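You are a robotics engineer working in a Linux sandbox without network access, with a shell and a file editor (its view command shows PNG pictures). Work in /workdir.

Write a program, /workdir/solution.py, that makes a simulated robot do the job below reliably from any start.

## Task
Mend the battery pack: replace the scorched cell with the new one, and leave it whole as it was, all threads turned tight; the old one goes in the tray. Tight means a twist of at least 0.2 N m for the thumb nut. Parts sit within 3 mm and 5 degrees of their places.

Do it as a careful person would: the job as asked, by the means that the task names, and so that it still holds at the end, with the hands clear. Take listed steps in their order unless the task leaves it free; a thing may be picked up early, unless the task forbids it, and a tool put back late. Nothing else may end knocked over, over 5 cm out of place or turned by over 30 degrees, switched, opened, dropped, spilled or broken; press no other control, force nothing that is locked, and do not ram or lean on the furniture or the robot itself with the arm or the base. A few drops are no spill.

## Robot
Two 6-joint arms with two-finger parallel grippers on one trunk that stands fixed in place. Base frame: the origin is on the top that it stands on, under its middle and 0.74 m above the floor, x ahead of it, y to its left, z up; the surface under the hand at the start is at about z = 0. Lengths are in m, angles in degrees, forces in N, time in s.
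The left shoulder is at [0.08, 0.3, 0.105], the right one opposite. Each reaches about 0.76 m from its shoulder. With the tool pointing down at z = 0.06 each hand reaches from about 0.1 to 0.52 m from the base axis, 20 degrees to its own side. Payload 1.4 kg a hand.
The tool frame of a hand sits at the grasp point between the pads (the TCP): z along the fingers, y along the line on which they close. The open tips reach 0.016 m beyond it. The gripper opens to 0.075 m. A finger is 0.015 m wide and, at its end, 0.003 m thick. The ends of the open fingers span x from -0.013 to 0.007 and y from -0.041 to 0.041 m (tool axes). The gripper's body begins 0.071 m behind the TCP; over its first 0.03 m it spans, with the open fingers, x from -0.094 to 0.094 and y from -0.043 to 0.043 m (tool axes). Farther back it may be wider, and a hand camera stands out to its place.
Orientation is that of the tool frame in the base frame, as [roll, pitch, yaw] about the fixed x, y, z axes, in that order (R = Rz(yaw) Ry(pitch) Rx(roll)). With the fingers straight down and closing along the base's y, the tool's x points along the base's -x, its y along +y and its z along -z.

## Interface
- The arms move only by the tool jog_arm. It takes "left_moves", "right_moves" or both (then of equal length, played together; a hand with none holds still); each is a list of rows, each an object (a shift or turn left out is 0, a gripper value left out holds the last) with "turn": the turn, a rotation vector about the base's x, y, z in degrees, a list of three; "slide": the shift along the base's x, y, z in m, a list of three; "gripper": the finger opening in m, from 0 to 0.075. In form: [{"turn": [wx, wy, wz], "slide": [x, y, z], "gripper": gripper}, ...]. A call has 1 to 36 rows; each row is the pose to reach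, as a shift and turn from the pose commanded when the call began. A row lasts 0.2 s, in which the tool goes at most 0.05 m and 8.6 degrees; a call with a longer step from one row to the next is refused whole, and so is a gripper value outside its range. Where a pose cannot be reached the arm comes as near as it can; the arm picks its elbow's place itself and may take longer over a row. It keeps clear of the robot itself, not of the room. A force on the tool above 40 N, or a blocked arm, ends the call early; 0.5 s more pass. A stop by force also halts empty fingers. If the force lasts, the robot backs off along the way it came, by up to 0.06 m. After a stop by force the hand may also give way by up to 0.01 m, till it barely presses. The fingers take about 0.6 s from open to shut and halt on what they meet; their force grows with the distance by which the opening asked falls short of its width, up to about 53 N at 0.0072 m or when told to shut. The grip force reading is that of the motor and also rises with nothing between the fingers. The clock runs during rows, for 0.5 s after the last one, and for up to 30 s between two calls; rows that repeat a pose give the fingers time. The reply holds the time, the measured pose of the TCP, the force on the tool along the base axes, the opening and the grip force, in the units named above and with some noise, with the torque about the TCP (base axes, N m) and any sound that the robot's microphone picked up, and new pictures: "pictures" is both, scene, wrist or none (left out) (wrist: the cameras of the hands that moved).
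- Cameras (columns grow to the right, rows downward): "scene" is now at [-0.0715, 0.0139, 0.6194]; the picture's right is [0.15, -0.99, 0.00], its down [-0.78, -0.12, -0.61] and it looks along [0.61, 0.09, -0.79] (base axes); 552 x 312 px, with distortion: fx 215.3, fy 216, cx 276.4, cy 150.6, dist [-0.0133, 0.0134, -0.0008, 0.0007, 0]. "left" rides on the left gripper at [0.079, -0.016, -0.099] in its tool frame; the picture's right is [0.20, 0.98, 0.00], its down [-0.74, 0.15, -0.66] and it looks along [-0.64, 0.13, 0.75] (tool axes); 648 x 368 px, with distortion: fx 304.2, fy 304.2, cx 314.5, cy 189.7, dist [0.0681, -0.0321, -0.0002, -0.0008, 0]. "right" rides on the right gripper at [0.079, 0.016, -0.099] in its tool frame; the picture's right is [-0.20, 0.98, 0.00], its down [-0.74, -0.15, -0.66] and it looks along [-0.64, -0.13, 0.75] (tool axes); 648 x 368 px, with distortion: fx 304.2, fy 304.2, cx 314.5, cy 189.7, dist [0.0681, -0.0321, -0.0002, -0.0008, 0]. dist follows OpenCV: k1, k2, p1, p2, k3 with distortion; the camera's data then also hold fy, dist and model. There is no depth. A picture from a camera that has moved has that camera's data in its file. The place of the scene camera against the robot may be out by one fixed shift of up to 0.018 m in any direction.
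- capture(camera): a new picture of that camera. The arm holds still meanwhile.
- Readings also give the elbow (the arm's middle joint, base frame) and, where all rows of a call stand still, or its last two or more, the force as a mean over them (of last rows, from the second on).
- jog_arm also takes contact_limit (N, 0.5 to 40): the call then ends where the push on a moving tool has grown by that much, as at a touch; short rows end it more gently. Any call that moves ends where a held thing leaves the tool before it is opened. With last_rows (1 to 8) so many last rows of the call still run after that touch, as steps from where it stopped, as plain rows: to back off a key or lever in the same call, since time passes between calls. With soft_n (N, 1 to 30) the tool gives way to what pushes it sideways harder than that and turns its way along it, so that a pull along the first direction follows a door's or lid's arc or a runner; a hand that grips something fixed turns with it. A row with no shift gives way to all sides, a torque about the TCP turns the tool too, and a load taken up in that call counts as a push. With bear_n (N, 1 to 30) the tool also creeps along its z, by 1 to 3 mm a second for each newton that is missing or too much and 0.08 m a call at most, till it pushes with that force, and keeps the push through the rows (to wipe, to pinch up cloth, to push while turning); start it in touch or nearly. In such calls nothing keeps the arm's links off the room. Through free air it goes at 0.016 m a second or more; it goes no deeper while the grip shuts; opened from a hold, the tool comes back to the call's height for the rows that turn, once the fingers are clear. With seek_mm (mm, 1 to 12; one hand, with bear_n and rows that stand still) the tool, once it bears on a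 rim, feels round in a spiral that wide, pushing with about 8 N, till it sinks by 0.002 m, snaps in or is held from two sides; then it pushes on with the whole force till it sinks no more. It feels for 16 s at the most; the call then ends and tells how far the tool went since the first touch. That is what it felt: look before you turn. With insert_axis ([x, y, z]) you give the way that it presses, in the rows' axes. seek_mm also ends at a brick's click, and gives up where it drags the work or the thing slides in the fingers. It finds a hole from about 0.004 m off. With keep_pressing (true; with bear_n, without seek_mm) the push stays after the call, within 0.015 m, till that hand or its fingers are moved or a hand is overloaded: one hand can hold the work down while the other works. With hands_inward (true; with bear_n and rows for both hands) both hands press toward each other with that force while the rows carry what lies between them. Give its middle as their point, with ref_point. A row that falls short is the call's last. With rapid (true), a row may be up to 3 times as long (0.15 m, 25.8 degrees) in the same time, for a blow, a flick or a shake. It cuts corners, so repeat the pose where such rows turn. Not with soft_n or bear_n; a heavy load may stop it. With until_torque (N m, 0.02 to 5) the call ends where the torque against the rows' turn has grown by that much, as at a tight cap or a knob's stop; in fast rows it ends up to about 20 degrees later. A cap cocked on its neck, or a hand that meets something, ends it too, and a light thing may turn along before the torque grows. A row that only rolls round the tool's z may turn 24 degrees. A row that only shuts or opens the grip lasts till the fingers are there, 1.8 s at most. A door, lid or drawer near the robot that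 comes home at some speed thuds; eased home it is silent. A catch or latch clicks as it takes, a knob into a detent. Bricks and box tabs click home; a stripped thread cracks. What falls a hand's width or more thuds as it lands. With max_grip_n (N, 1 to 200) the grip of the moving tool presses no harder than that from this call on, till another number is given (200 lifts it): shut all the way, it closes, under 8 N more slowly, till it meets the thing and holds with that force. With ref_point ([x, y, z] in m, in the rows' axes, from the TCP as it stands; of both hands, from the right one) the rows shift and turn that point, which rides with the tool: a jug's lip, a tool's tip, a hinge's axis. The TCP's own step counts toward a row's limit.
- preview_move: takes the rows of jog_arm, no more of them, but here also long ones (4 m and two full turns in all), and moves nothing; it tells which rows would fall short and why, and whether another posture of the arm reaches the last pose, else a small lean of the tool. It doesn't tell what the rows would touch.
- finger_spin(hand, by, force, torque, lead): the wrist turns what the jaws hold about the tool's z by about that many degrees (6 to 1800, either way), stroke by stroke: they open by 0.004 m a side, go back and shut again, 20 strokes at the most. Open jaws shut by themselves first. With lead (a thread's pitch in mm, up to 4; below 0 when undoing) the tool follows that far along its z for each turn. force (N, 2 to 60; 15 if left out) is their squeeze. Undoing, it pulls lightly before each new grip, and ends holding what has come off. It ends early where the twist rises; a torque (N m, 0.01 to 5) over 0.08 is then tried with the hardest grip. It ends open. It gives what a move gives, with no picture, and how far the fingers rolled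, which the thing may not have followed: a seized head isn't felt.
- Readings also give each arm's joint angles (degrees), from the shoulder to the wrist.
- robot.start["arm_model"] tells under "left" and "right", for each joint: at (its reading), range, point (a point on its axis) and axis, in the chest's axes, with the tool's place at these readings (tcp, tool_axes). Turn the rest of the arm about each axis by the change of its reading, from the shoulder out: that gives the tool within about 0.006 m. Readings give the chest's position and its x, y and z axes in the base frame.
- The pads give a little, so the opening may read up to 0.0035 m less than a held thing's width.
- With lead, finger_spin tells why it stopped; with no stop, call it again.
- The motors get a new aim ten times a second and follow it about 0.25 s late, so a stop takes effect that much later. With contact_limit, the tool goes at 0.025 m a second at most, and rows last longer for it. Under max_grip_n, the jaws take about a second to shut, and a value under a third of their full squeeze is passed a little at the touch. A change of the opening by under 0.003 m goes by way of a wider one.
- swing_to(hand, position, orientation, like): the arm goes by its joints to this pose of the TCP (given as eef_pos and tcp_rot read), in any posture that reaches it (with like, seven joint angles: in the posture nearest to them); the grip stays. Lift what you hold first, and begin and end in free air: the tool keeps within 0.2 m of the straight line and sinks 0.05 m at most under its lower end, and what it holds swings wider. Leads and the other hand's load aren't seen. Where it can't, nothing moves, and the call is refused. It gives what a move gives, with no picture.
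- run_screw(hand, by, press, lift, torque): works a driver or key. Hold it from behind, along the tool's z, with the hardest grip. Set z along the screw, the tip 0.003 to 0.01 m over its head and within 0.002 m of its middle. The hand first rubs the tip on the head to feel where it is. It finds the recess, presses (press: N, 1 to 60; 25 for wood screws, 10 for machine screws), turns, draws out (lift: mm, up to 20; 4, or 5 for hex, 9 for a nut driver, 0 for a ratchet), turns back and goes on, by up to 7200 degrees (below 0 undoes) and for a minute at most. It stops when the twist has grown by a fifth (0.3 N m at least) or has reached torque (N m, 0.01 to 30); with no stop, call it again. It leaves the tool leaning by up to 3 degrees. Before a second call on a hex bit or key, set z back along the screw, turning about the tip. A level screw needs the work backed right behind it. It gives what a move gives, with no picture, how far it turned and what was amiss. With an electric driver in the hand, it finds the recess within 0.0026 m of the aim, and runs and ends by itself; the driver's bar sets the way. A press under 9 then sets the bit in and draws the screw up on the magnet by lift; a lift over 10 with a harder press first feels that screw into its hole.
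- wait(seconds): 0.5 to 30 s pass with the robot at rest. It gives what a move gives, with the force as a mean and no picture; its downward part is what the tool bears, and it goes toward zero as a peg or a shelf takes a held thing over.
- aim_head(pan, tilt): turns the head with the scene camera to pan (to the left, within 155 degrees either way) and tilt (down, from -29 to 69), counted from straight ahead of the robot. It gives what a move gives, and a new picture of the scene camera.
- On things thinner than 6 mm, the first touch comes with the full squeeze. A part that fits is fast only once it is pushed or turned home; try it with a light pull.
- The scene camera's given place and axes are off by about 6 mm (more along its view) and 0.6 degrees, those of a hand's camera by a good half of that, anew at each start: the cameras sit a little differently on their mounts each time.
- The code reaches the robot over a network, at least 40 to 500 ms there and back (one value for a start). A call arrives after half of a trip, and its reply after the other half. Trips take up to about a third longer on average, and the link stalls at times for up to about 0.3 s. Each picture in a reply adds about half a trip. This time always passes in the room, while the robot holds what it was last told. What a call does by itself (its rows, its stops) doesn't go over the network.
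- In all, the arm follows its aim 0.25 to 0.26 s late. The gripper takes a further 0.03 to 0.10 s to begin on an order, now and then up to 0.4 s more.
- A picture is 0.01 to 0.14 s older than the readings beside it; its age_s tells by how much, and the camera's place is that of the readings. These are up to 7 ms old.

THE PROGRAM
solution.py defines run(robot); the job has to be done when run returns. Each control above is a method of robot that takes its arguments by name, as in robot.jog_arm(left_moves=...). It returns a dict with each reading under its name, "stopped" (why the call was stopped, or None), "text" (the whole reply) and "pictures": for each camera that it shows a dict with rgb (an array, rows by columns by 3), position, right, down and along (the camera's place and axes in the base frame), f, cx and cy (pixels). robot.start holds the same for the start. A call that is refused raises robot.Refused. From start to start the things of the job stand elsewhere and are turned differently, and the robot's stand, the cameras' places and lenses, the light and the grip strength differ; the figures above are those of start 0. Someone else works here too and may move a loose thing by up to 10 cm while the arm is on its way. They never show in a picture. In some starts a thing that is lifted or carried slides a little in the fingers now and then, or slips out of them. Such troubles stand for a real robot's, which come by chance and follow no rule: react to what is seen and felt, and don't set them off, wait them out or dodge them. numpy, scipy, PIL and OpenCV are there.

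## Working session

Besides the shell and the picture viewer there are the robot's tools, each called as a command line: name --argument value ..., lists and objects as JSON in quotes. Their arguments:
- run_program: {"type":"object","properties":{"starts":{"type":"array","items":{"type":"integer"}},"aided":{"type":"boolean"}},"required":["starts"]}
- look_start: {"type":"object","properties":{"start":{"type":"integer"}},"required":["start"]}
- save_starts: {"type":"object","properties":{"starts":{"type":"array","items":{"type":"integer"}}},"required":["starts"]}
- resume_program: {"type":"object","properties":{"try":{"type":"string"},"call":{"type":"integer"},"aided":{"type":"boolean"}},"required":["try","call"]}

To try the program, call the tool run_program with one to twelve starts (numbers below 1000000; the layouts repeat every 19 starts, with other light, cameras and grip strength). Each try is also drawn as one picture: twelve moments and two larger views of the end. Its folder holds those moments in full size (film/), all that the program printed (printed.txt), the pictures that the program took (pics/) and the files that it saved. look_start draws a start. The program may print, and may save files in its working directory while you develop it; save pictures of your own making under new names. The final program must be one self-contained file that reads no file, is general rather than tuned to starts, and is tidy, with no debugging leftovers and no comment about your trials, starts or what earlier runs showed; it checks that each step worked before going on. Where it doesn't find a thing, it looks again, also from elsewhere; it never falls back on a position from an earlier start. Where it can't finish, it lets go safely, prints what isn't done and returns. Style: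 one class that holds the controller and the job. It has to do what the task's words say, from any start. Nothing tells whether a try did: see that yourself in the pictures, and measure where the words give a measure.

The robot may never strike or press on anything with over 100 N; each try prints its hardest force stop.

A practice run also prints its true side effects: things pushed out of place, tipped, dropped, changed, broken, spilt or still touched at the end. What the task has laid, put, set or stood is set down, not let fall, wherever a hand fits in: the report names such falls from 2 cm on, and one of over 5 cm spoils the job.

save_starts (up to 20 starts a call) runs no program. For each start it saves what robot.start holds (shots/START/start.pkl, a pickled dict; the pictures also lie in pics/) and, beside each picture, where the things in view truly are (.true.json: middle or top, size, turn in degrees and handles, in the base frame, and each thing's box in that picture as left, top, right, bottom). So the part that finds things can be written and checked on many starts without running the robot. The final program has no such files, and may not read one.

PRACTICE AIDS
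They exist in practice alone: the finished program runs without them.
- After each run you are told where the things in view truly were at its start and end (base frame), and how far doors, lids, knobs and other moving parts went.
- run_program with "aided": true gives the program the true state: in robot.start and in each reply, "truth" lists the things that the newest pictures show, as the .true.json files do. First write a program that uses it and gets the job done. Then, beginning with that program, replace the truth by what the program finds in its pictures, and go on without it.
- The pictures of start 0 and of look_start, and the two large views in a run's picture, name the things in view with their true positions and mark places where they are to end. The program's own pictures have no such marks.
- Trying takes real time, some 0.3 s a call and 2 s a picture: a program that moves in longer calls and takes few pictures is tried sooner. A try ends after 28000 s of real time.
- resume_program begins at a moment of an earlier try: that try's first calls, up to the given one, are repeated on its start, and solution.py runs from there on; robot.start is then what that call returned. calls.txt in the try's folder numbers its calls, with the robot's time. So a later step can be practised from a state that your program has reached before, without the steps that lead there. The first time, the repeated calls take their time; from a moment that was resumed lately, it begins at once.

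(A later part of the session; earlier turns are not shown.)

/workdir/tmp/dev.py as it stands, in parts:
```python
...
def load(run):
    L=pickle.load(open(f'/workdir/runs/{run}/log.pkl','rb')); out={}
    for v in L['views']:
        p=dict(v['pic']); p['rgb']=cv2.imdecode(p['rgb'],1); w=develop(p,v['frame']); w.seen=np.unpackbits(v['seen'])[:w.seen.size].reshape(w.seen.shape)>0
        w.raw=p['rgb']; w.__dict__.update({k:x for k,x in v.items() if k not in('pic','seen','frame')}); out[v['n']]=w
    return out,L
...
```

```bash
cd /workdir; cat src/geom.py src/kin.py src/model.py src/shapes.py src/devbase.py; cat tmp/mk.py tmp/e12.py
```

```text
import cv2
import numpy as np
from contextlib import contextmanager
from itertools import product
from scipy import ndimage
from scipy.linalg import block_diag
from scipy.spatial.transform import Rotation
from types import SimpleNamespace as Record

MM, DEG = 0.001, np.pi / 180
X, Y, Z = np.eye(3)
LEVEL = np.eye(6)[:, [0, 1, 5]]


# ---------------------------------------------------------------- rigid motions

def rotation(vector):
    return cv2.Rodrigues(np.asarray(vector, float))[0]


def rotvec(matrix):
    return Rotation.from_matrix(matrix[:3, :3]).as_rotvec()


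def pose(place=(0, 0, 0), turn=np.eye(3)):
    """A frame, or a whole array of them."""
    place = np.asarray(place)
    result = np.zeros(np.broadcast_shapes(place.shape[:-1], turn.shape[:-2]) + (4, 4))
    result[..., :3, :3], result[..., :3, 3], result[..., 3, 3] = turn, place, 1
    return result


def shifted(x=0.0, y=0.0, z=0.0):
    return pose(np.stack(np.broadcast_arrays(x, y, z), -1))


def turned(axis, angle):
    cross = np.cross(np.eye(3), axis)
    angle = np.asarray(angle)[..., None, None]
    return pose(turn=np.eye(3) + np.sin(angle) * cross + (1 - np.cos(angle)) * cross @ cross)


def inverse(frame):
    back = np.swapaxes(frame[..., :3, :3], -1, -2)
    return pose(-(back @ frame[..., :3, 3:])[..., 0], back)


def apply(frame, points):
    return np.asarray(points) @ frame[:3, :3].T + frame[:3, 3]


def nudged(frame, step):
    """The frame shifted by step[:3] and turned about its own origin by step[3:]."""
    return pose(frame[:3, 3] + step[:3], rotation(step[3:]) @ frame[:3, :3])


def raised(frame, height):
    return shifted(z=height) @ frame


def difference(goal, frame):
    """The step that takes frame to goal."""
    return np.r_[goal[:3, 3] - frame[:3, 3], rotvec(goal[:3, :3] @ frame[:3, :3].T)]


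def flat(x, y, yaw=0.0, z=0.0):
    return shifted(x, y, z) @ turned(Z, yaw)


def heading(frame):
    return np.arctan2(frame[..., 1, 0], frame[..., 0, 0])


def spread(*sizes):
    """Standard deviations of a pose, given in mm (three) and degrees (three)."""
    return np.array(sizes) * np.repeat([MM, DEG], 3)


def combine(*values):
    """Every combination of these values, as one flat array for each."""
    return [grid.ravel() for grid in np.meshgrid(*values, indexing="ij")]


# ---------------------------------------------------------------- the arm's geometry

SHOULDER, UPPER_ARM, FOREARM, WRIST = 0.02, 0.264, np.array([0.245, 0, 0.06]), 0.0706
HAND = np.array([0.044, 0, 0.1697])
LIMITS = np.radians([[-145, -85, 8, -85.5, -85, -114], [145, 115, 170, 85.5, 85, 114]])
FRICTION = np.radians([0.28, 0.5, 0.65, 0.38, 0.15, 0.3])
PLAY = np.radians([0.5, 0.25, 0.25, 0.3, 0.35, 0.45])
STIFFNESS = np.array([80, 80, 80, 10, 10, 10])


def links(foot, joints):
    """The frames of the six links and of the tool."""
    frames = [pose(foot)]
    for place, axis, angle in zip(
            (0 * X, SHOULDER * X, UPPER_ARM * Z, FOREARM, WRIST * X, 0 * X), (Z, Y, Y, Y, Z, X),
            np.moveaxis(joints - [0, 0, np.pi / 2, 0, 0, 0], -1, 0)):
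        frames.append(frames[-1] @ pose(place) @ turned(axis, angle))
    return frames[1:] + [frames[-1] @ turned(Y, np.pi / 2) @ pose(HAND)]


def forward(foot, joints):
    return links(foot, joints)[-1]


def levers(foot, joints, point):
    """How each joint shifts (upper rows) and turns (lower rows) a point that rides with the tool."""
    frames = np.array(links(foot, joints)[:6])
    axes = frames[range(6), :3, [2, 1, 1, 1, 2, 0]]
    return np.vstack([np.cross(axes, point - frames[:, :3, 3]).T, axes.T])


def backward(foot, tool):
    """The joint angles for tool frames; NaN beyond the arm's length."""
    x, y, z = np.moveaxis(tool[..., :3, 3] - tool[..., :3, :3] @ HAND - foot, -1, 0)
    turn = np.arctan2(y, x)
    rest = turned(Z, -turn) @ tool @ turned(Y, -np.pi / 2)
    pitch = np.arctan2(-rest[..., 2, 0], rest[..., 0, 0])
    out, up = np.hypot(x, y) - SHOULDER - WRIST * np.cos(pitch), z + WRIST * np.sin(pitch)
    lower = np.linalg.norm(FOREARM)
    cosine = (out ** 2 + up ** 2 - UPPER_ARM ** 2 - lower ** 2) / (2 * UPPER_ARM * lower)
    bend = np.arccos(np.where(abs(cosine) < 1, cosine, np.nan))
    shoulder = np.arctan2(out, up) - np.arctan2(lower * np.sin(bend), UPPER_ARM + lower * np.cos(bend))
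    elbow = bend + np.arctan2(FOREARM[2], FOREARM[0])
    return np.stack([turn, shoulder, elbow, pitch - shoulder - elbow + np.pi / 2,
                     np.arcsin(rest[..., 1, 0].clip(-1, 1)),
                     np.arctan2(-rest[..., 1, 2], rest[..., 1, 1])], -1)


def slack(joints):
    """How far the joints are from their nearest end, in degrees."""
    return np.nan_to_num(np.minimum(joints - LIMITS[0], LIMITS[1] - joints).min(-1) / DEG, nan=-99)


def downward(yaw, lean=0.0):
    """A tool frame, fingers down, whose camera looks along yaw; lean swings the fingers that way."""
    return turned(Z, yaw) @ turned(Y, np.pi - np.asarray(lean))


def grasp(height, lean=0.0, yaw=0.0, along=0.0):
    """Tool frames in a thing's frame, the pads' ends at this height; mm and degrees."""
    lean, yaw = np.radians(lean), np.radians(yaw)
    return (shifted(np.asarray(along) * MM, 0, np.asarray(height) * MM) @ downward(yaw, lean)
            @ shifted(-4.5 * MM * np.abs(np.sin(lean)), 0, -13 * MM))


# ---------------------------------------------------------------- what the parts look like

TABLE, BLACK, METAL, GREEN, TEAL, ORANGE, RED, BROWN, WOOD, SLEEVE, PAPER, MIRROR = range(12)
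# Per paint: log brightness, log red/green and log blue/green, all against the grey bench.
PAINT = np.array([[0, 0, 0], [-1.1, 0, 0], [0, 0, 0], [-0.75, -0.8, -0.5], [-0.6, -0.95, -0.05],
                  [-0.35, 0.7, -0.75], [-0.5, 1.15, -0.1], [-1.0, 0.3, -0.35], [0, 0.25, -0.5],
                  [-0.7, -0.6, -0.1], [0.3, 0.04, -0.05], [-0.2, 0, 0]])
LEEWAY = np.array([[0.5, 0.15, 0.15], [0.55, 0.2, 0.2], [0.6, 0.15, 0.15], [0.6, 0.3, 0.25],
                   [0.6, 0.4, 0.2], [0.6, 0.25, 0.35], [0.6, 0.35, 0.25], [0.5, 0.25, 0.25],
                   [0.5, 0.15, 0.25], [0.6, 0.7, 0.3], [0.25, 0.1, 0.1], [0.8, 0.15, 0.15]])
HUES = np.array([1, 1.5, 1.5])


def block(x, y, length, width, foot, top, paint):
    return [x * MM, y * MM, length * MM / 2, width * MM / 2, foot * MM, top * MM, paint, 0]


def rod(x, y, diameter, foot, top, paint):
    return [x * MM, y * MM, diameter * MM / 2, diameter * MM / 2, foot * MM, top * MM, paint, 1]


def lifted(shape, x, z):
    return np.array(shape) + np.array([x, 0, 0, 0, z, z, 0, 0]) * MM


def upended(shape):
    return shape[:, [0, 1, 2, 3, 5, 4, 6, 7]] * [1, 1, 1, 1, -1, -1, 1, 1]


def for_slot(cell, slot):
    """The cells stand in series: every other one has its red end down."""
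    return upended(cell) if slot % 2 else cell


def bounds(shape):
    """One block that holds the whole shape."""
    low, high = (shape[:, :2] - shape[:, 2:4]).min(0), (shape[:, :2] + shape[:, 2:4]).max(0)
    return np.array([[*(low + high) / 2, *(high - low) / 2, shape[:, 4].min(), shape[:, 5].max(), 0, 0]])


def distance(shape, points):
    """How far points lie outside a shape; negative inside."""
    nearest = np.inf
    for x, y, a, b, foot, top, _, is_round in shape:
        u, v, w = np.abs(points[..., 0] - x), np.abs(points[..., 1] - y), points[..., 2]
        gaps = ([np.hypot(u, v) - a] if is_round else [u - a, v - b]) + [np.maximum(foot - w, w - top)]
        gaps = np.array(gaps)
        nearest = np.minimum(nearest, np.linalg.norm(gaps.clip(0), axis=0) + gaps.max(0).clip(None, 0))
    return nearest


def skin(shape):
    """Points spread over the block that holds a shape."""
    x, y, a, b, foot, top = bounds(shape)[0, :6]
    spans = [np.linspace(low, high, int((high - low) / 0.03) + 2)
             for low, high in ((x - a, x + a), (y - b, y + b), (foot, top))]
    return np.stack(combine(*spans), -1)


def resting(shape, tilt):
    """The frame of a shape that rests on the bench at the origin, tilted so."""
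    return raised(tilt, -apply(tilt, skin(shape))[:, 2].min())


def on_bench(x, y):
    """Whether places lie on the bench in front of the arms."""
    return (x > 0.09) & (np.abs(y) < 0.28 + 0.3 * x)


def scatter(frames, points):
    """The points as each of many frames holds them."""
    return points @ np.swapaxes(frames[..., :3, :3], -1, -2) + frames[..., None, :3, 3]


# The pack's frame: origin on the bench under its middle, x from the red end on. Sizes in mm.
SLOTS, POSTS = (np.arange(6) - 2.5) * 23, (-82, 82)
CELL_SEAT, LID_SEAT, NUT_SEAT, STUD_TOP, SOCKET, THREAD, PITCH = 38.5, 60.5, 75, 93.5, 23.5, 5.8, 1
BASE = np.array([block(0, 0, 195.4, 51.8, 0, 6, BLACK), block(0, 0, 143, 24.7, 6, 29.5, BLACK),
                 block(-94, 0, 4, 44, 6, 6.2, RED)] + [rod(x, 0, 12.8, 6, 60.3, METAL) for x in POSTS]
                + [rod(x, 0, 5.8, 60.3, 93.5, METAL) for x in POSTS])
LID = lifted([block(0, 0, 179, 26.7, 60.5, 73, ORANGE), block(0, 0, 181.3, 26.7, 73, 75, GREEN),
              block(0, 3, 43.8, 16.5, 75, 87.6, BLACK), block(-54.1, 2.5, 12.7, 12.7, 75, 83.6, RED),
              block(54.1, 2.5, 12.7, 12.7, 75, 83.6, BLACK)]
             + [rod(x, 2.5, 5, 83.6, 85, METAL) for x in (-54.1, 54.1)]
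             + [block(x, -9, 33, 5, 75, 75.2, METAL) for x in (-23, 23)]
             + [block(x, y, 6, 4, 75, 76, BLACK) for x in (-34.7, 34.7) for y in (-0.9, 7.1)], 0, -LID_SEAT)
NUT = np.array([rod(0, 0, 25.2, 4.7, 14.2, METAL), rod(0, 0, 12, 0, 4.7, METAL),
                rod(0, 0, 25.2, 14.2, 14.3, MIRROR), rod(0, 0, 6.8, 14.3, 14.4, BLACK)])
CELL = np.array([rod(0, 0, 18, -32.5, 21.5, TEAL), rod(0, 0, 18, 21.5, 32.5, RED),
                 rod(0, 0, 14, -32.6, -32.5, MIRROR), rod(0, 0, 8, 32.5, 33, MIRROR)])
SCORCHED = np.array([rod(0, 0, 18, -32.5, 32.5, BROWN)])
TRAY = np.array([block(0, 0, 130, 100, 0, 4, RED)] + [block(x, 0, 3, 100, 4, 35, RED) for x in (-63.5, 63.5)]
                + [block(0, y, 130, 3, 4, 35, RED) for y in (-48.5, 48.5)])
HOLDER = np.array([block(0, 0, 224, 56, 0, 4, WOOD), block(0, 0, 216, 32, 4, 24, WOOD)])
LEAFLET = np.array([block(0, 148, 420, 297, -4, 0, PAPER)] + [block(*print_, 0, 0.1, BLACK) for print_ in (
    (-28, 70, 112, 44), (122, 67, 132, 34), (-149, 184, 80, 14), (-48, 210, 54, 22))]
                   + [block(55, 212, 74, 14, 0, 0.1, ORANGE)])
LEANING = turned(X, 63 * DEG)
WALL = np.array([block(0, 50, 1600, 100, 0, 900, BLACK)])
STAND = np.array([rod(0, 0, 60, 0, 620, BLACK), block(0, 0, 100, 100, 0, 10, BLACK)]
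                 + [rod(60, y, 100, 0, 300, BLACK) for y in (-300, 300)]
                 + [block(60, y, 70, 200, 0, 8, BLACK) for y in (-300, 300)])
FOREARM_POINTS = np.outer([0, 0.5, 1], FOREARM)
ARM_PARTS = {"upper arm": (np.array([rod(0, 0, 100, 0, 264, BLACK)]), 1),
             "forearm": (np.array([block(0, 0, 100, 100, -45, 100, BLACK), block(145, 0, 290, 80, 15, 100, BLACK)]), 2),
             "hand": (np.array([block(-13, 0, 40, 56, -16, 16, BLACK), block(-31, 0, 78, 86, -52, -16, BLACK),
                                block(-42, 0, 104, 94, -104, -52, BLACK), block(55, 0, 115, 80, -135, -80, BLACK),
                                block(-45, 0, 84, 84, -215, -104, BLACK)]), 6)}

UPRIGHT, FLIP = np.eye(4), turned(Y, np.pi)
CELL_RESTS = [raised(UPRIGHT, 32.5 * MM), raised(FLIP, 32.5 * MM), raised(turned(Y, np.pi / 2), 9 * MM)]
ALL_ROUND = turned(Z, np.arange(0, 360, 15) * DEG)

TOP_GRASPS = grasp(21.5, 0, np.array([0, 180]))
LID_GRASPS = grasp(5, 0, np.array([0, 180]), np.array([20, -20]))

# Turning a nut, in degrees: its whole thread, the wrist's roll to each side, and the turn of one full stroke.
FREE_TURN, ROLL, STROKE = 2160, 110, 236
TIGHT_STROKE, NUT_HOLD, TWISTS = 60, 7, (0.12, 0.3)
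EASE = np.cumsum([1, 2] + [3] * 7 + [2, 1]) / 27
HUMP = np.minimum(1, np.minimum(4 * EASE, 6 * (1 - EASE)))

# Per kind of loose thing: the paint to seek it by, and the ways it can rest.
KINDS = {"tray": (RED, [UPRIGHT]), "pack": (GREEN, [UPRIGHT]), "holder": (WOOD, [UPRIGHT]),
         "new": (TEAL, CELL_RESTS), "old": (BROWN, CELL_RESTS[::2]), "lid": (GREEN, [UPRIGHT]),
         "nut": (METAL, [UPRIGHT])}

# A finger's outline in the tool's frame, y counted outward from its pad, and the hand's bulk.
FINGER = np.array([[-39.6, 1.35, -23.7], [-6.1, -0.55, 13], [7.6, 0.2, 16], [6.25, 2.6, 15.8],
                   [6.35, 7.45, -11.85], [6.6, 24, -51.8]]) * MM
FINGER_ROOT = np.array([[-85, 4, -70], [-85, 26, -70], [7, 4, -63], [7, 26, -63]]) * MM
CARRIAGE = np.array([[x, y, z] for x in (10, -40) for y in (-24, 38) for z in (-64, -70)]) * MM
HULL = np.array(
    [[x, y * half, z] for z, back, front, half, count in (
        (16, -6, 7, 22, 2), (0, -18, 7, 24, 3), (-16, -33, 7, 28, 3), (-34, -50, 7, 36, 4),
        (-52, -70, 7, 45, 5), (-71, -94, 10, 47, 5), (-85, 95, 95, 40, 1), (-104, -90, 112, 45, 7),
        (-135, -85, 85, 40, 5), (-170, -85, -5, 40, 2), (-205, -85, -5, 40, 2))
     for x in np.linspace(back, front, count) for y in (-1, 0, 1)]) * MM


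import pickle, time, os
np.set_printoptions(precision=2, suppress=True, linewidth=200)
def show(d): return np.r_[d[:3]*1000,np.degrees(d[3:])].round(1)
class Dev(PackMender):
    def __init__(s, robot):
        s.log=[]; s.views=[]; s.n=0; s.t0=time.time(); s.true=robot.start.get('truth',[])
        super().__init__(robot)
    def call(s, control, **k):
        r=super().call(control, **k); s.n+=1
        extra=[l for l in r['text'].split('\n') if l and not l.startswith(('left_','right_','chest','head','time_s','taken')) and 'joints allow' not in l and 'truth' not in l[:10]]
        if extra or r['stopped']: print('   !!',s.n,r['stopped'],[e[:160] for e in extra])
        s.log.append((s.n,control,k,{a:b for a,b in r.items() if a not in('pictures','text')}))
        if control=='capture': s.truth()
        return r
    def tag(s): return '#%d t=%.0f r=%.0f'%(s.n,s.reply['time_s'],time.time()-s.t0)
    def st(s,tag=''):
        t=s.tool(); print(s.tag(),tag,'tool',(t[:3,3]*1000).round(1),'F',s.reading('contact_force'),s.reading('ft_torque'),'gap',s.reading('finger_gap'),s.reading('grasp_force'))
    def move(s,g,*a,**k):
        try: super().move(g,*a,**k)
        finally: print(s.tag(),'touch' if k.get('touch') else 'move',(g[:3,3]*1000).round(1),'miss',show(difference(g,s.tool())),'F',s.reading('contact_force'))
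    def travel(s,g,**k):
        r=super().travel(g,**k); print(s.tag(),'travel to',(g[:3,3]*1000).round(),np.degrees(s.joints()).round(),'room %.0f'%(s.last_room*1000),'miss',show(difference(g,s.tool()))); return r
    def grip(s,*a,**k):
        r=super().grip(*a,**k); s.st('grip %.3f'%a[0]); return r
    def look(s,*a,**k):
        v=super().look(*a,**k); p=s.reply['pictures'][s.arm.side]
        s.views.append(dict(n=s.n,pic={**p,'rgb':cv2.imencode('.png',p['rgb'])[1]},seen=np.packbits(v.seen),frame=v.frame.copy(),mount=s.arm.mount.copy(),pack=s.pack,joints=s.joints(),gap=s.reading('finger_gap'),side=s.arm.side,truth=s.reply.get('truth'),offsets=s.arm.offsets.copy(),shift=s.arm.shift.copy(),play=s.arm.play.copy(),fitted=dict(s.fitted),things=pickle.loads(pickle.dumps(s.things)),held=pickle.loads(pickle.dumps(s.held))))
        return v
    def truth(s):
        now=[(t['name'].split()[-1] if t['name']!='scorched cell' else 'old',*[int(round(c*1000)) for c in t['centre']],int(t['yaw']),int(t['tilt'])) for t in s.reply.get('truth',[]) if 'centre' in t]
        known=s.__dict__.setdefault('known',[])
        near=lambda a,b: a[0]==b[0] and max(abs(a[i]-b[i]) for i in(1,2,3,5))<2 and (abs(a[4]-b[4])<3 or a[0] in('cell','old'))
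        new=[t for t in now if not any(near(t,k) for k in known)]; known[:]=[k for k in known if not any(k[0]==t[0] and abs(k[1]-t[1])+abs(k[2]-t[2])<12 for t in new)]+new
        if new: print('    truth',' '.join('%s(%d,%d,%d y%d t%d)'%t for t in new))
    def state(s): return {k:v for k,v in s.__dict__.items() if k not in('robot','reply','log','views','t0','marks')}
    def mark(s,name):
        s.__dict__.setdefault('marks',{})[name]=pickle.dumps(s.state()); print(s.tag(),'MARK',name)
    def save(s): s.mark('end'); pickle.dump(dict(log=s.log,views=s.views,marks=s.marks),open('log.pkl','wb'))
    def attempt(s,step,*a):
        s.mark(' '.join([step.__name__]+list(map(str,a)))); return super().attempt(step,*a)
    def register(s,v,f):
        d=show(difference(f.frame,s.pack)); super().register(v,f)
        print(s.tag(),'pack %.2f'%f.support,f.count,d,'off',np.degrees(s.arm.offsets[1:]).round(1),'at',(s.pack[:2,3]*1000).round(1),np.degrees(heading(s.pack)).round(1))
    def fit_pack(s,*a,**k):
        f=super().fit_pack(*a,**k)
        if f.support<=0.66: print(s.tag(),'pack poor %.2f'%f.support,f.count,show(difference(f.frame,s.pack)))
        return f
    def inspect(s,v):
        b=s.held.frame; f=super().inspect(v); print(s.tag(),'in hand',s.held.name,'%.2f'%f.support,f.count,show(difference(s.held.frame,b)),(s.held.frame[:3,3]*1000).round(1)); return f
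    def refine(s,name):
        b=s.things[name].frame; f=super().refine(name); print(s.tag(),'refine',name,'%.2f'%f.support,f.count,show(difference(f.frame,b))); return f
    def nut(s,tag):
        s.call('capture',camera=s.arm.side); T=s.reply.get('truth',[])
        n=[t for t in T if 'nut' in t['name']]; b=[t for t in T if 'base' in t['name'] or 'board' in t['name']]
        if b: s.byaw=b[0]['yaw']
        if n:
            n=min(n,key=lambda t:np.linalg.norm(np.array(t['centre'])-s.tool()[:3,3]))
            print('>>',tag,'nut z %.1f rel %.0f'%(n['centre'][2]*1000,(n['yaw']-s.byaw+180)%360-180),'base %.0f'%s.byaw,'undone',np.round(s.undone))
    def tightening_plan(s,place):
        r=super().tightening_plan(place); print('plan',r and [(w.post,int(w.lean),int(w.yaw),round(w.room*1000)) for w in r]); return r
    def follow(s,*a,**k):
        r=super().follow(*a,**k)
        if k.get('until_torque',0)>0.1:
            print('>>',s.arm.side,'guard',k['until_torque'],'stop',not r,'T',s.reading('ft_torque'),'F',s.reading('contact_force'),'other T',s.reply[s.other.side+'_ft_torque'],'F',s.reply[s.other.side+'_contact_force'],'gap',s.reading('finger_gap'),s.reply[s.other.side+'_finger_gap'])
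            if s.true and getattr(s,'probe',0): s.nuts('loaded')
        return r
    def nuts(s,tag):
        T={}
        for cam in ('scene',s.arm.side):
            for t in s.robot.capture(camera=cam).get('truth',[]):
                if 'nut' in t['name']: T[int(np.argmin([np.linalg.norm(s.on_pack(x,83)-t['centre']) for x in POSTS]))]=t
                if 'base' in t['name'] or 'board' in t['name'] and 'b' not in T: T['b']=t
            s.n+=1
        if 'b' in T: b=T['b']; print('>>   ',tag,'rel',['%.0f'%((T[k]['yaw']-b['yaw']+180)%360-180) if k in T else '?' for k in(0,1)],'pack',np.round(np.array(b['centre'])*1000),'yaw %.1f tilt %.1f'%(b['yaw'],b['tilt']))
    def came_off(s,post):
        r=super().came_off(post); print(s.tag(),'came_off',r,'lift %.1f lying %.2f hanging %.2f'%s.last_off,'undone',np.round(s.undone)); return r
    def sight(s,v,name,span=0.025):
        b=s.things[name].frame; r=super().sight(v,name,span); f=s.last_fit; print(s.tag(),'sight',name,'WIDE'*(not span),r,'%.2f'%f.support,f.count,show(difference(f.frame,b)),'at',(f.frame[:3,3]*1000).round(1)); return r
    def survey(s):
        super().survey(); print(s.tag(),'survey',' '.join('%s %.2f (%d,%d y%d)'%(k,t.score,*t.frame[:2,3]*1000,heading(t.frame)/DEG) for k,t in s.surveyed.items()))
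    def scorched_slot(s,v):
        r=super().scorched_slot(v); print('    slot',r,s.last_colours); return r
# mk.py experiment.py [run dir, mark]
import sys,pickle,base64
s=''.join(open(f'/workdir/src/{f}.py').read() for f in('geom','kin','model','shapes','vision','ctrl','job','devbase'))
def hook(old,new):
    global s
    assert old in s,old
    s=s.replace(old,new+old,1)
hook("        if not self.follow(*best.parts","        self.last_room = best.room\n")
hook("        if found.support > 0.6 and found.count > 25:","        self.last_fit = found\n")
hook("        order = np.argsort(colours)","        self.last_colours = colours\n")
hook("        return lift > 0.004","        self.last_off = (lift * 1000, lying.support, hanging.support)\n")
if len(sys.argv)>2:
    st=pickle.load(open(sys.argv[2]+'/log.pkl','rb'))['marks'][sys.argv[3]]
    s+='\nimport base64\nSTATE=pickle.loads(base64.b64decode(%r))\n'%base64.b64encode(st); print('resume at call',pickle.loads(st)['n'])
s+=open(sys.argv[1]).read()+'''
def run(robot):
    s=Dev(robot)
    if 'STATE' in globals():
        s.__dict__.update(STATE)
        if s.arm.side+'_eef_pos' not in s.reply: s.call('wait',seconds=0.5)
    import sys,io; out=sys.stdout
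    if not getattr(s,'fake',0): sys.stdout=io.StringIO()
    try: job(s)
    except Exception:
        import traceback; print(traceback.format_exc())
    finally:
        s.save()
        if sys.stdout is not out:
            text=sys.stdout.getvalue(); sys.stdout=out; open('log.txt','w').write(text)
            print(' | '.join(l[:70] for l in text.split('\\n') if 'Trying' in l or 'Error' in l or 'RESULT' in l or 'Stopped' in l or 'mended' in l)[-300:])
'''
open('/workdir/solution.py','w').write(s)
TWISTS=(0.12,0.3,0.45)
def job(s):
    s.choose_arm(); s.get_bearings(); s.attempt(s.bring_pack_near); s.mark('near')
    for post in (0,1):
        s.reach_nut(post,ROLL); s.twirl(post,120+80*post); s.rise(0.02)
    s.probe=1; s.mark('loose')
    w=s.wrench
    def wrench(*a):
        w(*a)
        if s.true: s.nuts('held')
    s.wrench=wrench
    try: s.tighten_nuts()
    finally: del s.wrench
    if s.true: s.nuts('end')
```

```bash
cd /workdir; cat tmp/dev.py | head -60; ls runs/021_start1 runs/021_start1/film; cat tmp/lay.py | head -40; grep -v truth runs/021_start1/log.txt | tail -22 | cut -c1-220
```

```text
import pickle,sys,time
for f in ('geom','kin','model','shapes','vision'): exec(open(f'/workdir/src/{f}.py').read())
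def camframe(p): return pose(p['position'],Rotation.from_matrix(np.c_[p['right'],p['down'],p['along']]).as_matrix())
def toolframe(r,h): return pose(r[h+'_eef_pos'],Rotation.from_euler('xyz',r[h+'_tcp_rot'],degrees=True).as_matrix())
def draw(view,res,sc=2,crop=None):
    im=(np.clip(view.rgb*0.6,0,1)**0.8*255).astype(np.uint8)[:,:,::-1].copy(); im[~view.seen]=(im[~view.seen]*0.7+[50,0,0]).astype(np.uint8)
    im=cv2.resize(im,None,fx=sc,fy=sc,interpolation=cv2.INTER_CUBIC)
    for r in res:
        if not hasattr(r,'edges'): continue
        px=project(view,apply(r.frame,r.edges.points))
        for p,s,m in zip(px,r.sure,r.miss):
            c=(0,255,255) if s>0.15 and abs(m)<1 else (255,0,255)
            cv2.circle(im,(int(((p[0]+.5)*sc-.5)*8),int(((p[1]+.5)*sc-.5)*8)),6,c,-1,cv2.LINE_AA,3)
    return im[::-1,::-1]
def grid(ims,cols,out='/workdir/tmp/m.png'):
    H=max(i.shape[0] for i in ims);W=max(i.shape[1] for i in ims)
    ims=[cv2.copyMakeBorder(np.ascontiguousarray(i),0,H-i.shape[0],0,W-i.shape[1],0) for i in ims]
    while len(ims)%cols: ims.append(np.zeros_like(ims[0]))
    cv2.imwrite(out,np.vstack([np.hstack(ims[i:i+cols]) for i in range(0,len(ims),cols)]))
np.set_printoptions(precision=2,suppress=True,linewidth=170)
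def show(d): return np.r_[d[:3]*1000,np.degrees(d[3:])].round(2)
def bundle(views,frames,build,par,free,iters=4,reaches=(4,3,2,2),others=None):
    """build(par)->shape (or list per view); refine par[free] and the frames"""
    par=dict(par); frames=list(frames)
    for it in range(iters):
        n=len(free); H=np.eye(n)/2.0**2; g=np.zeros(n); fits=[]
        for k,v in enumerate(views):
            sh=np.array(build(par,k)); f=fit(v,sh,frames[k],spread(10,10,10,5,5,5),reaches=(reaches[it],)*2,others=others[k] if others else ()); frames[k]=f.frame; fits.append(f)
            if f.count<30: continue
            e=f.edges; S=sh[e.solids]
            c=np.c_[S[:,:2],S[:,4]]; h=np.c_[S[:,2:4],S[:,5]-S[:,4]]; u=(e.points-c)/h
            now=project(v,apply(f.frame,e.points)); miss=((f.goal-now)*f.across).sum(1)
            Jp=[]
            for name in free:
                q=dict(par); q[name]+=0.01; S=np.array(build(q,k))[e.solids]
                pts=np.c_[S[:,:2],S[:,4]]+u*np.c_[S[:,2:4],S[:,5]-S[:,4]]
                Jp.append(((project(v,apply(f.frame,pts))-now)*f.across).sum(1)/0.01)
            Jp=np.array(Jp).T
            Jf=np.stack([((project(v,apply(nudged(f.frame,1e-5*d),e.points))-now)*f.across).sum(1)/1e-5 for d in np.eye(6)],1)
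            w=f.sure*(1-(miss/(reaches[it]+0.3)).clip(-1,1)**2)**2
            A=Jf.T@(w[:,None]*Jf)+np.eye(6)*1e2; B=Jf.T@(w[:,None]*Jp)
            H+=Jp.T@(w[:,None]*Jp)-B.T@np.linalg.solve(A,B); g+=Jp.T@(w*miss)-B.T@np.linalg.solve(A,Jf.T@(w*miss))
        d=np.linalg.solve(H,g)
        for name,x in zip(free,d): par[name]+=x
        print('it',it,'support',np.round([f.support for f in fits],2))
    sd=np.sqrt(np.diag(np.linalg.inv(H)))
    print(', '.join(f'{n}={par[n]:.2f}({s:.2f})' for n,s in zip(free,sd)))
    return par,fits
def load(run):
    L=pickle.load(open(f'/workdir/runs/{run}/log.pkl','rb')); out={}
    for v in L['views']:
        p=dict(v['pic']); p['rgb']=cv2.imdecode(p['rgb'],1); w=develop(p,v['frame']); w.seen=np.unpackbits(v['seen'])[:w.seen.size].reshape(w.seen.shape)>0
        w.raw=p['rgb']; w.__dict__.update({k:x for k,x in v.items() if k not in('pic','seen','frame')}); out[v['n']]=w
    return out,L
def plain(v,sc=1): 
    im=draw(v,[],sc).copy(); cv2.putText(im,str(v.n),(5,20),0,0.7,(255,255,0),2); return im
def crop(v,point,half=40,sc=6,res=()):
    c=np.rint(project(v,np.array([point]))[0]).astype(int); im=draw(v,res,sc)[::-1,::-1]
    im=cv2.copyMakeBorder(np.ascontiguousarray(im),*[half*sc]*4,0); c=c.clip(0,[647,367])
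    o=np.ascontiguousarray(im[c[1]*sc:(c[1]+2*half)*sc,c[0]*sc:(c[0]+2*half)*sc][::-1,::-1])
runs/021_start1:
calls.txt
film
film.png
log.pkl
log.txt
pics
printed.txt
solution.py

runs/021_start1/film:
00_0s.png
01_0s.png
02_8s.png
03_18s.png
04_25s.png
05_32s.png
06_38s.png
07_47s.png
08_54s.png
09_63s.png
10_75s.png
11_79s.png
exec(open('/workdir/tmp/dev.py').read())
from map import things
S=420
def px(p): return (int(250-p[1]*S),int(370-p[0]*S))
def poly(im,shape,F,col):
    b=bounds(shape)[0]; P=apply(F,np.array([[b[0]+i*b[2],b[1]+j*b[3],0] for i,j in((1,1),(1,-1),(-1,-1),(-1,1))]))
    cv2.polylines(im,[np.array([px(p) for p in P])],True,col,1)
def true_things(n):
    out={}
    for t in things(n):
        if 'centre' not in t: continue
        fr=lambda z=0: flat(*t['centre'][:2],t['yaw']*DEG,z)
        if t['name']=='pack base': out['pack']=(BASE,fr())
        if t['name']=='tray': out['tray']=(TRAY,fr())
        if t['name']=='cell holder': out['holder']=(HOLDER,fr())
        if t['name']=='leaflet': out['leaflet']=(LEAFLET,fr()@shifted(y=-0.0965)@LEANING)
        if t['name']=='cell' and t['centre'][2]<0.035: out['new cell']=(CELL,fr(0.0325))
    return out
if __name__=='__main__':
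    ims=[]
    for n in range(19):
        im=np.full((400,500,3),235,np.uint8); T=true_things(n); s=pickle.load(open(f'shots/{n}/start.pkl','rb'))
        for y in (0.3,-0.3):
            for r in (0.05,0.2,0.39): cv2.circle(im,px((0.06,y)),int(r*S),(190,190,190),1)
        for k,(sh,F) in T.items(): poly(im,sh,F,{'pack':(0,0,0),'tray':(0,0,220),'holder':(60,160,200),'leaflet':(120,120,120),'new cell':(200,160,0)}[k])
        cv2.circle(im,px(apply(T['pack'][1],[-0.09,0,0])),4,(0,0,255),-1)
        for h in('left','right'): cv2.circle(im,px(s[h+'_eef_pos']),5,(0,160,0),1)
        cv2.putText(im,str(n),(5,20),0,0.7,(0,0,0),2); cv2.rectangle(im,(0,0),(499,399),(0,0,0),1); ims.append(im)
        f=np.array([0.06,0.3 if n in(0,1,5,8,12,18) else -0.3]); r=lambda p: np.linalg.norm(p[:2]-f)
        P=T['pack'][1]; print(n,'nuts r %.2f %.2f'%tuple(r(apply(P,[x,0,0])) for x in(-.082,.082)),' '.join('%s %.2f'%(k,r(T[k][1][:3,3])) for k in('tray','new cell') if k in T))
    grid(ims,4)
plan [(0, 40, 75, 40), (1, 0, 300, 35)]
plan [(0, 40, 75, 40), (1, 0, 300, 35)]
#22 t=75 r=94 travel to [307. 133. 122.] [-27. -23. 127.  36. -21.  23.] room 12 miss [ 1.  -0.7 -2.  -0.3  0.1  0.1]
#23 t=75 r=96 pack 0.82 596 [ 0.7 -0.9 -0.3 -0.   0.   0.6] off [ 0.1 -0.   3.6  2.8  0.7] at [256.6  65.1] -131.0
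   !! 24 stopped in row 9 (right hand): the force on the tool passed its limit at 40 N (the readings are from after the stop); the commanded pose is now the measured one ['the right forearm leant on something, up to 6 N'
Traceback (most recent call last):
  File "solution.py", line 1807, in run
    try: job(s)
         ~~~^^^
  File "solution.py", line 1796, in job
    try: s.tighten_nuts()
         ~~~~~~~~~~~~~~^^
  File "solution.py", line 1570, in tighten_nuts
    self.travel(self.eased(self.on_stroke(others, TIGHT_STROKE / 2, 35) @ shifted(z=-0.05)), grip=0.075)
    ~~~~~~~~~~~^^^^^^^^^^^^^^^^^^^^^^^^^^^^^^^^^^^^^^^^^^^^^^^^^^^^^^^^^^^^^^^^^^^^^^^^^^^^^^^^^^^^^^^^^
  File "solution.py", line 1724, in travel
    r=super().travel(g,**k); print(s.tag(),'travel to',(g[:3,3]*1000).round(),np.degrees(s.joints()).round(),'room %.0f'%(s.last_room*1000),'miss',show(difference(g,s.tool()))); return r
  File "solution.py", line 844, in travel
    raise RuntimeError(f"the hand was stopped on its way ({self.reply['stopped']})")
RuntimeError: the hand was stopped on its way (stopped in row 9 (right hand): the force on the tool passed its limit at 40 N (the readings are from after the stop); the commanded pose is now the measured one)

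#24 t=79 r=98 MARK end
```

```bash
cd /workdir; python3 - <<'E'
import cv2,numpy as np
a=cv2.imread('runs/021_start1/film/11_79s.png'); b=cv2.imread('runs/021_start1/film/01_0s.png'); print(a.shape)
cv2.imwrite('tmp/m.png',np.hstack([b,a]))
E
python3 - <<'E'
import pickle,numpy as np
exec(open('/workdir/tmp/dev.py').read())
L=pickle.load(open('/workdir/runs/021_start1/log.pkl','rb'))
n,c,k,r=L['log'][-1]; print(r['right_eef_pos'],r['right_joint angles'],r['right_elbow'],r['right_contact_force']); 
for m in k['right_moves'][:10]: print(np.round(m['slide'],3),np.round(m['turn']))
n,c,k,r=L['log'][-2]; print(r['right_eef_pos'],r['right_joint angles'],r['right_elbow'])
E
cat runs/021_start1/calls.txt | tail -2 | cut -c1-600
```

```text
(400, 640, 3)
[0.2757, -0.2883, 0.2079] [0.1, -11.4, 0.0, 94.8, 83.5, 86.6, 1.9] [0.0288, -0.3026, 0.3632] [2.9, -0.5, 1.5]
[ 0.   -0.    0.03] [ 0. -2. -0.]
[-0.   -0.    0.05] [ 0. -3. -0.]
[ 0.   -0.    0.07] [ 0. -3. -0.]
[ 0.   -0.    0.09] [ 0. -4. -0.]
[ 0.   -0.    0.11] [ 0. -5. -0.]
[ 0.   -0.    0.14] [ 0. -6. -0.]
[ 0.   -0.    0.16] [ 0. -8. -0.]
[ 0.   -0.    0.18] [ 0. -9. -0.]
[ 0.  -0.   0.2] [  0. -10.  -0.]
[ 0.  -0.   0.2] [  0. -10.  -0.]
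[0.3063, -0.295, 0.1278] [0.8, -22.9, 0.0, 124.1, 50.1, 89.8, 1.1] [-0.0216, -0.2997, 0.3491]
23 75.5 s capture
24 78.8 s jog_arm
```

View /workdir/runs/021_start1/film.png

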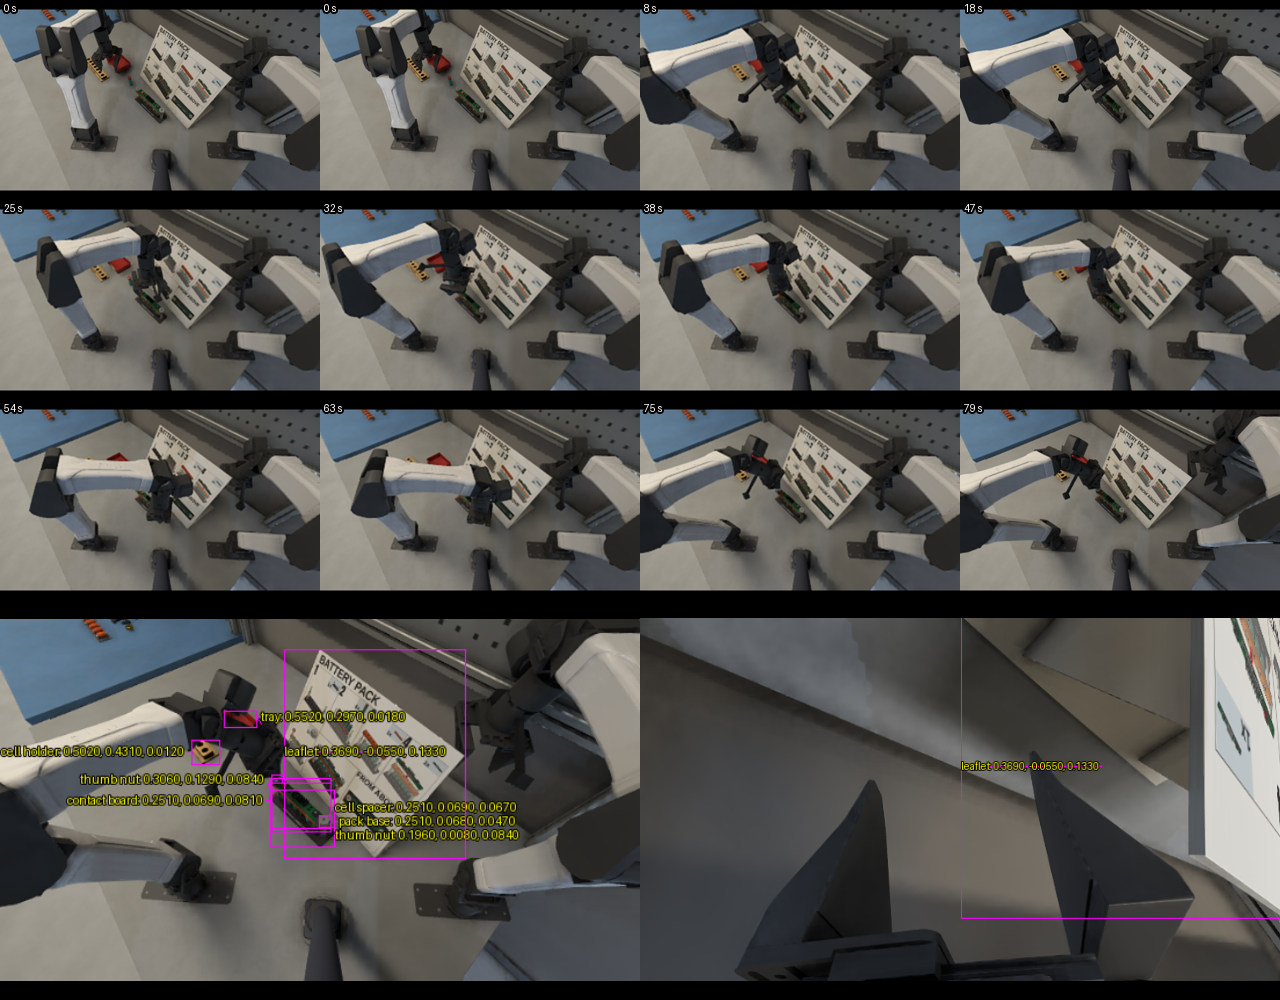

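```bash
cd /workdir; for n in 0 9 16; do echo == $n; grep -E "^>>|^plan|Error" runs/021_start$n/log.txt | cut -c1-190 | head -44; done
```

```text
== 0
plan [(0, 0, 120, 27), (1, 40, 225, 40)]
plan [(0, 40, 75, 30), (1, 10, 300, 30)]
plan [(0, 40, 75, 30), (1, 10, 300, 30)]
>> left guard 0.12 stop False T [-0.02, 0.43, 0.07] F [1.8, 0.1, 6.0] other T [-0.04, 0.0, 0.04] F [0.1, -0.2, 0.1] gap 0.0231 0.024
>>    loaded rel ['61', '-162'] pack [292.  30.  47.] yaw -136.0 tilt 1.0
>> left guard 0.12 stop False T [0.02, -0.05, 0.08] F [-2.3, 1.2, -0.3] other T [-0.01, -0.09, -0.01] F [-0.1, 0.8, -0.9] gap 0.0234 0.024
>>    loaded rel ['1', '-158'] pack [296.  25.  47.] yaw -140.0 tilt 0.0
>> left guard 0.12 stop False T [0.06, 0.17, 0.09] F [-2.7, 0.1, -1.1] other T [-0.06, 0.0, 0.02] F [-0.1, 0.6, 1.1] gap 0.0231 0.024
>>    loaded rel ['-57', '-159'] pack [295.  25.  47.] yaw -139.0 tilt 0.0
>> left guard 0.12 stop True T [0.06, -0.19, -0.06] F [3.7, -0.9, 2.7] other T [0.0, -0.02, -0.03] F [-0.1, -0.1, -0.7] gap 0.0234 0.024
>>    loaded rel ['-69', '-159'] pack [296.  25.  47.] yaw -140.0 tilt 0.0
>>    held rel ['-69', '-158'] pack [297.  24.  47.] yaw -141.0 tilt 0.0
>> right guard 0.12 stop False T [0.34, -0.15, 0.09] F [-4.3, -5.2, -1.9] other T [-0.05, 0.2, -0.07] F [-0.4, 0.9, 0.7] gap 0.0235 0.0245
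>>    loaded rel ['-69', '139'] pack [299.  23.  47.] yaw -140.0 tilt 0.0
>> right guard 0.12 stop True T [-0.03, 0.15, -0.1] F [0.3, -0.9, -0.5] other T [0.05, 0.04, 0.0] F [0.1, 1.3, 0.1] gap 0.0228 0.0245
>>    loaded rel ['-68', '139'] pack [299.  25.  47.] yaw -141.0 tilt 0.0
>>    held rel ['-68', '139'] pack [299.  26.  47.] yaw -141.0 tilt 0.0
>> left guard 0.3 stop False T [-0.04, 0.12, 0.2] F [3.3, -0.9, -1.5] other T [-0.04, 0.01, 0.01] F [0.0, -1.2, -1.1] gap 0.0235 0.0239
>>    loaded rel ['-118', '143'] pack [302.  21.  47.] yaw -147.0 tilt 0.0
>> left guard 0.3 stop True T [0.17, 0.23, -0.2] F [5.8, -2.0, 1.8] other T [-0.05, -0.03, 0.0] F [-0.1, 0.9, 0.4] gap 0.0233 0.0239
>>    loaded rel ['-120', '141'] pack [300.  23.  47.] yaw -145.0 tilt 0.0
>>    held rel ['-120', '141'] pack [301.  21.  47.] yaw -146.0 tilt 0.0
>> right guard 0.3 stop False T [0.22, -0.04, 0.1] F [-4.4, -3.4, -0.1] other T [-0.03, 0.09, -0.01] F [-0.7, 0.1, 0.1] gap 0.023 0.024
>>    loaded rel ['-119', '82'] pack [301.  22.  47.] yaw -147.0 tilt 0.0
>> right guard 0.3 stop False T [-0.14, 0.26, 0.18] F [-1.0, -1.5, -0.2] other T [0.06, 0.02, -0.03] F [-0.4, 0.4, 0.3] gap 0.0237 0.0242
>>    loaded rel ['-119', '26'] pack [301.  22.  47.] yaw -148.0 tilt 1.0
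>> right guard 0.3 stop False T [-0.04, 0.16, 0.24] F [-2.0, -2.9, -0.8] other T [-0.06, 0.07, -0.06] F [-0.6, 0.7, -0.8] gap 0.0237 0.024
>>    loaded rel ['-119', '-28'] pack [300.  26.  47.] yaw -150.0 tilt 0.0
>> right guard 0.3 stop True T [-0.02, 0.09, -0.2] F [0.7, 0.2, -1.1] other T [-0.01, -0.01, 0.04] F [-0.2, -0.2, 1.1] gap 0.0209 0.0244
>>    loaded rel ['-119', '-31'] pack [292.  40.  47.] yaw -159.0 tilt 0.0
    raise RuntimeError(f"the fingers missed the nut {stroke.post}")
RuntimeError: the fingers missed the nut 1
== 9
plan [(1, 10, 120, 33), (0, 40, 0, 37)]
plan [(1, 0, 120, 25), (0, 40, 345, 32)]
plan [(1, 0, 120, 26), (0, 40, 345, 32)]
>> right guard 0.12 stop False T [0.16, 0.15, 0.08] F [-2.7, -0.8, 0.2] other T [0.01, -0.02, -0.01] F [1.2, -1.5, -0.2] gap 0.0235 0.0242
>>    loaded rel ['121', '138'] pack [ 318. -265.   47.] yaw -32.0 tilt 0.0
>> right guard 0.12 stop False T [-0.06, 0.08, 0.08] F [-2.6, 0.6, -0.2] other T [0.03, -0.02, 0.01] F [-0.1, -0.7, -0.1] gap 0.0232 0.0242
>>    loaded rel ['121', '79'] pack [ 318. -265.   47.] yaw -32.0 tilt 0.0
>> right guard 0.12 stop False T [-0.07, 0.0, 0.1] F [-1.1, 0.0, 0.5] other T [0.06, 0.01, -0.04] F [0.1, -1.7, 0.0] gap 0.0235 0.0242
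>>    loaded rel ['121', '21'] pack [ 318. -265.   47.] yaw -32.0 tilt 0.0
>> right guard 0.12 stop False T [0.04, -0.01, 0.12] F [-3.5, 0.0, 0.1] other T [0.01, 0.0, 0.01] F [-0.5, -1.7, 0.3] gap 0.0238 0.0242
>>    loaded rel ['121', '-38'] pack [ 318. -265.   47.] yaw -32.0 tilt 0.0
>> right guard 0.12 stop True T [-0.12, -0.31, -0.05] F [0.9, 0.5, 1.0] other T [0.08, 0.02, 0.02] F [0.3, -0.5, -0.1] gap 0.0235 0.0242
>>    loaded rel ['121', '-67'] pack [ 317. -264.   47.] yaw -32.0 tilt 0.0
>>    held rel ['121', '-67'] pack [ 317. -264.   47.] yaw -32.0 tilt 0.0
>> left guard 0.12 stop False T [-0.11, -0.2, 0.07] F [-1.3, 4.0, -0.4] other T [0.0, 0.0, 0.01] F [-0.5, -0.1, -0.5] gap 0.0233 0.0242
>>    loaded rel ['63', '-67'] pack [ 319. -262.   47.] yaw -34.0 tilt 0.0
>> left guard 0.12 stop True T [0.15, -0.11, -0.16] F [-1.9, 5.1, -0.5] other T [-0.01, 0.05, -0.04] F [-0.8, 1.4, 0.7] gap 0.0233 0.0242
>>    loaded rel ['57', '-67'] pack [ 319. -264.   47.] yaw -33.0 tilt 0.0
>>    held rel ['57', '-67'] pack [ 319. -264.   47.] yaw -33.0 tilt 0.0
>> right guard 0.3 stop True T [-0.04, -0.17, -0.08] F [0.8, 0.8, 0.5] other T [0.08, 0.08, 0.0] F [0.8, -1.2, 0.6] gap 0.0236 0.0243
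>>    loaded rel ['58', '-91'] pack [ 320. -264.   47.] yaw -34.0 tilt 0.0
>>    held rel ['58', '-91'] pack [ 320. -264.   47.] yaw -34.0 tilt 0.0
>> left guard 0.3 stop False T [-0.25, -0.21, 0.13] F [-6.2, 11.6, -5.9] other T [0.07, 0.1, 0.0] F [0.7, -0.3, 0.6] gap 0.0233 0.0244
>>    loaded rel ['5', '-91'] pack [ 323. -258.   47.] yaw -38.0 tilt 0.0
    raise RuntimeError(f"the fingers missed the nut {stroke.post}")
RuntimeError: the fingers missed the nut 0
== 16
plan [(1, 10, 120, 40), (0, 40, 45, 40)]
plan [(1, 10, 120, 40), (0, 40, 45, 40)]
plan [(1, 10, 120, 40), (0, 40, 45, 40)]
>> right guard 0.12 stop False T [0.09, -0.02, 0.05] F [-3.3, 0.3, -0.3] other T [0.06, 0.07, -0.02] F [1.0, -3.2, 1.0] gap 0.0237 0.0243
>>    loaded rel ['118', '149'] pack [ 293. -233.   47.] yaw -94.0 tilt 0.0
>> right guard 0.12 stop False T [-0.06, 0.04, 0.03] F [2.8, 0.4, 1.3] other T [0.11, 0.05, -0.04] F [2.0, -2.7, 1.4] gap 0.0238 0.0243
>>    loaded rel ['118', '90'] pack [ 293. -233.   47.] yaw -94.0 tilt 0.0
>> right guard 0.12 stop False T [-0.39, 0.16, 0.07] F [0.9, 0.9, 8.1] other T [0.05, -0.01, 0.0] F [1.9, -1.6, -0.3] gap 0.0236 0.0243
>>    loaded rel ['118', '31'] pack [ 293. -233.   47.] yaw -94.0 tilt 0.0
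>> right guard 0.12 stop False T [-0.3, -0.02, 0.07] F [2.4, 0.0, 0.9] other T [0.0, -0.02, -0.06] F [0.4, -1.4, 1.2] gap 0.0236 0.0242
>>    loaded rel ['125', '-23'] pack [ 283. -233.   47.] yaw -100.0 tilt 1.0
    raise RuntimeError(f"the fingers missed the nut {stroke.post}")
RuntimeError: the fingers missed the nut 1
```

```bash
cd /workdir; grep -n "def bear_on" -A48 tmp/src_old3/job.py | cut -c1-170; grep -n "PRESS\|BEAR" tmp/src_old3/*.py | head
```

```text
579:    def bear_on(self, post, twist, sweep):
580-        """Turns a nut to the right, pressing the pack to the bench through it; True if it resists with that twist."""
581-        joints = self.joints_for(self.at_nut(post, 0.5, np.linspace(0, sweep, 32) - ROLL))
582-        spot = self.on_pack(0.75 * POSTS[post], NUT_SEAT)
583-        press = -25 * np.array([levers(self.foot + self.shift, angles + self.offsets, spot)[2]
584-                                for angles in joints]) / STIFFNESS
585-        share = np.linspace(0, 1, 6)[1:, None]
586-        if abs(self.grip(0) + 0.0015 - 2 * NUT[0, 2]) > 0.004:
587-            raise RuntimeError(f"the fingers missed the nut {post}")
588-        if not self.follow(joints[0] + share * press[0], touch=True):
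589-            raise RuntimeError(f"the hand was stopped at a nut ({self.reply['stopped']})")
590-        resists = not self.follow((joints + press)[1:], until_torque=twist, touch=True)
591-        if resists and "torque" not in self.reply["stopped"]:
592-            raise RuntimeError(f"the hand was stopped at a nut ({self.reply['stopped']})")
593-        if not resists:
594-            self.follow(joints[-1] + (1 - share) * press[-1])
595-        self.swing_back(post, self.joints()[5] / DEG, -ROLL)
596-        return resists
597-
598-    def tighten_nut(self, post):
599-        """Runs a nut down its thread, feels it seat, and slowly turns it tight."""
600-        self.reach_nut(post, -ROLL)
601-        while self.undone[post] > 100:
602-            self.twirl(post, 50 - self.undone[post], push=3 * (self.undone[post] > FREE_TURN - 400))
603-        for twist, sweep, strokes in ((0.12, 2 * ROLL, 12), (0.26, 60, 3)):
604-            if not any(self.bear_on(post, twist, sweep) for _ in range(strokes)):
605-                raise RuntimeError(f"the nut {post} doesn't get tight")
606-        self.rise(0.02)
607-
608-    # ------------------------------------------------------------ the job
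609-
610-    def choose_arm(self):
611-        """Surveys the bench and takes the arm that has to stretch least."""
612-        def stretch(side):
613-            places = np.array([self.surveyed[name].frame[:3, 3] for name in ("pack", "pack", "tray", "new cell")])
614-            return ((np.hypot(*(places - self.foot_of(side)).T[:2]) - 0.38).clip(0) ** 2).sum()
615-
616-        self.survey()
617-        self.use(min(("left", "right"), key=stretch))
618-        self.pack = self.surveyed["pack"].frame
619-        self.note_survey(np.zeros(3))
620-        self.look(calibrate=True)
621-
622-    def note_survey(self, error):
623-        self.things = {name: Record(shape=thing.shape, frame=pose(error) @ thing.frame)
624-                       for name, thing in self.surveyed.items()
625-                       if name in ("tray", "new cell") or name != "pack" and thing.score > 0.3}
626-
627-    def get_bearings(self):
```

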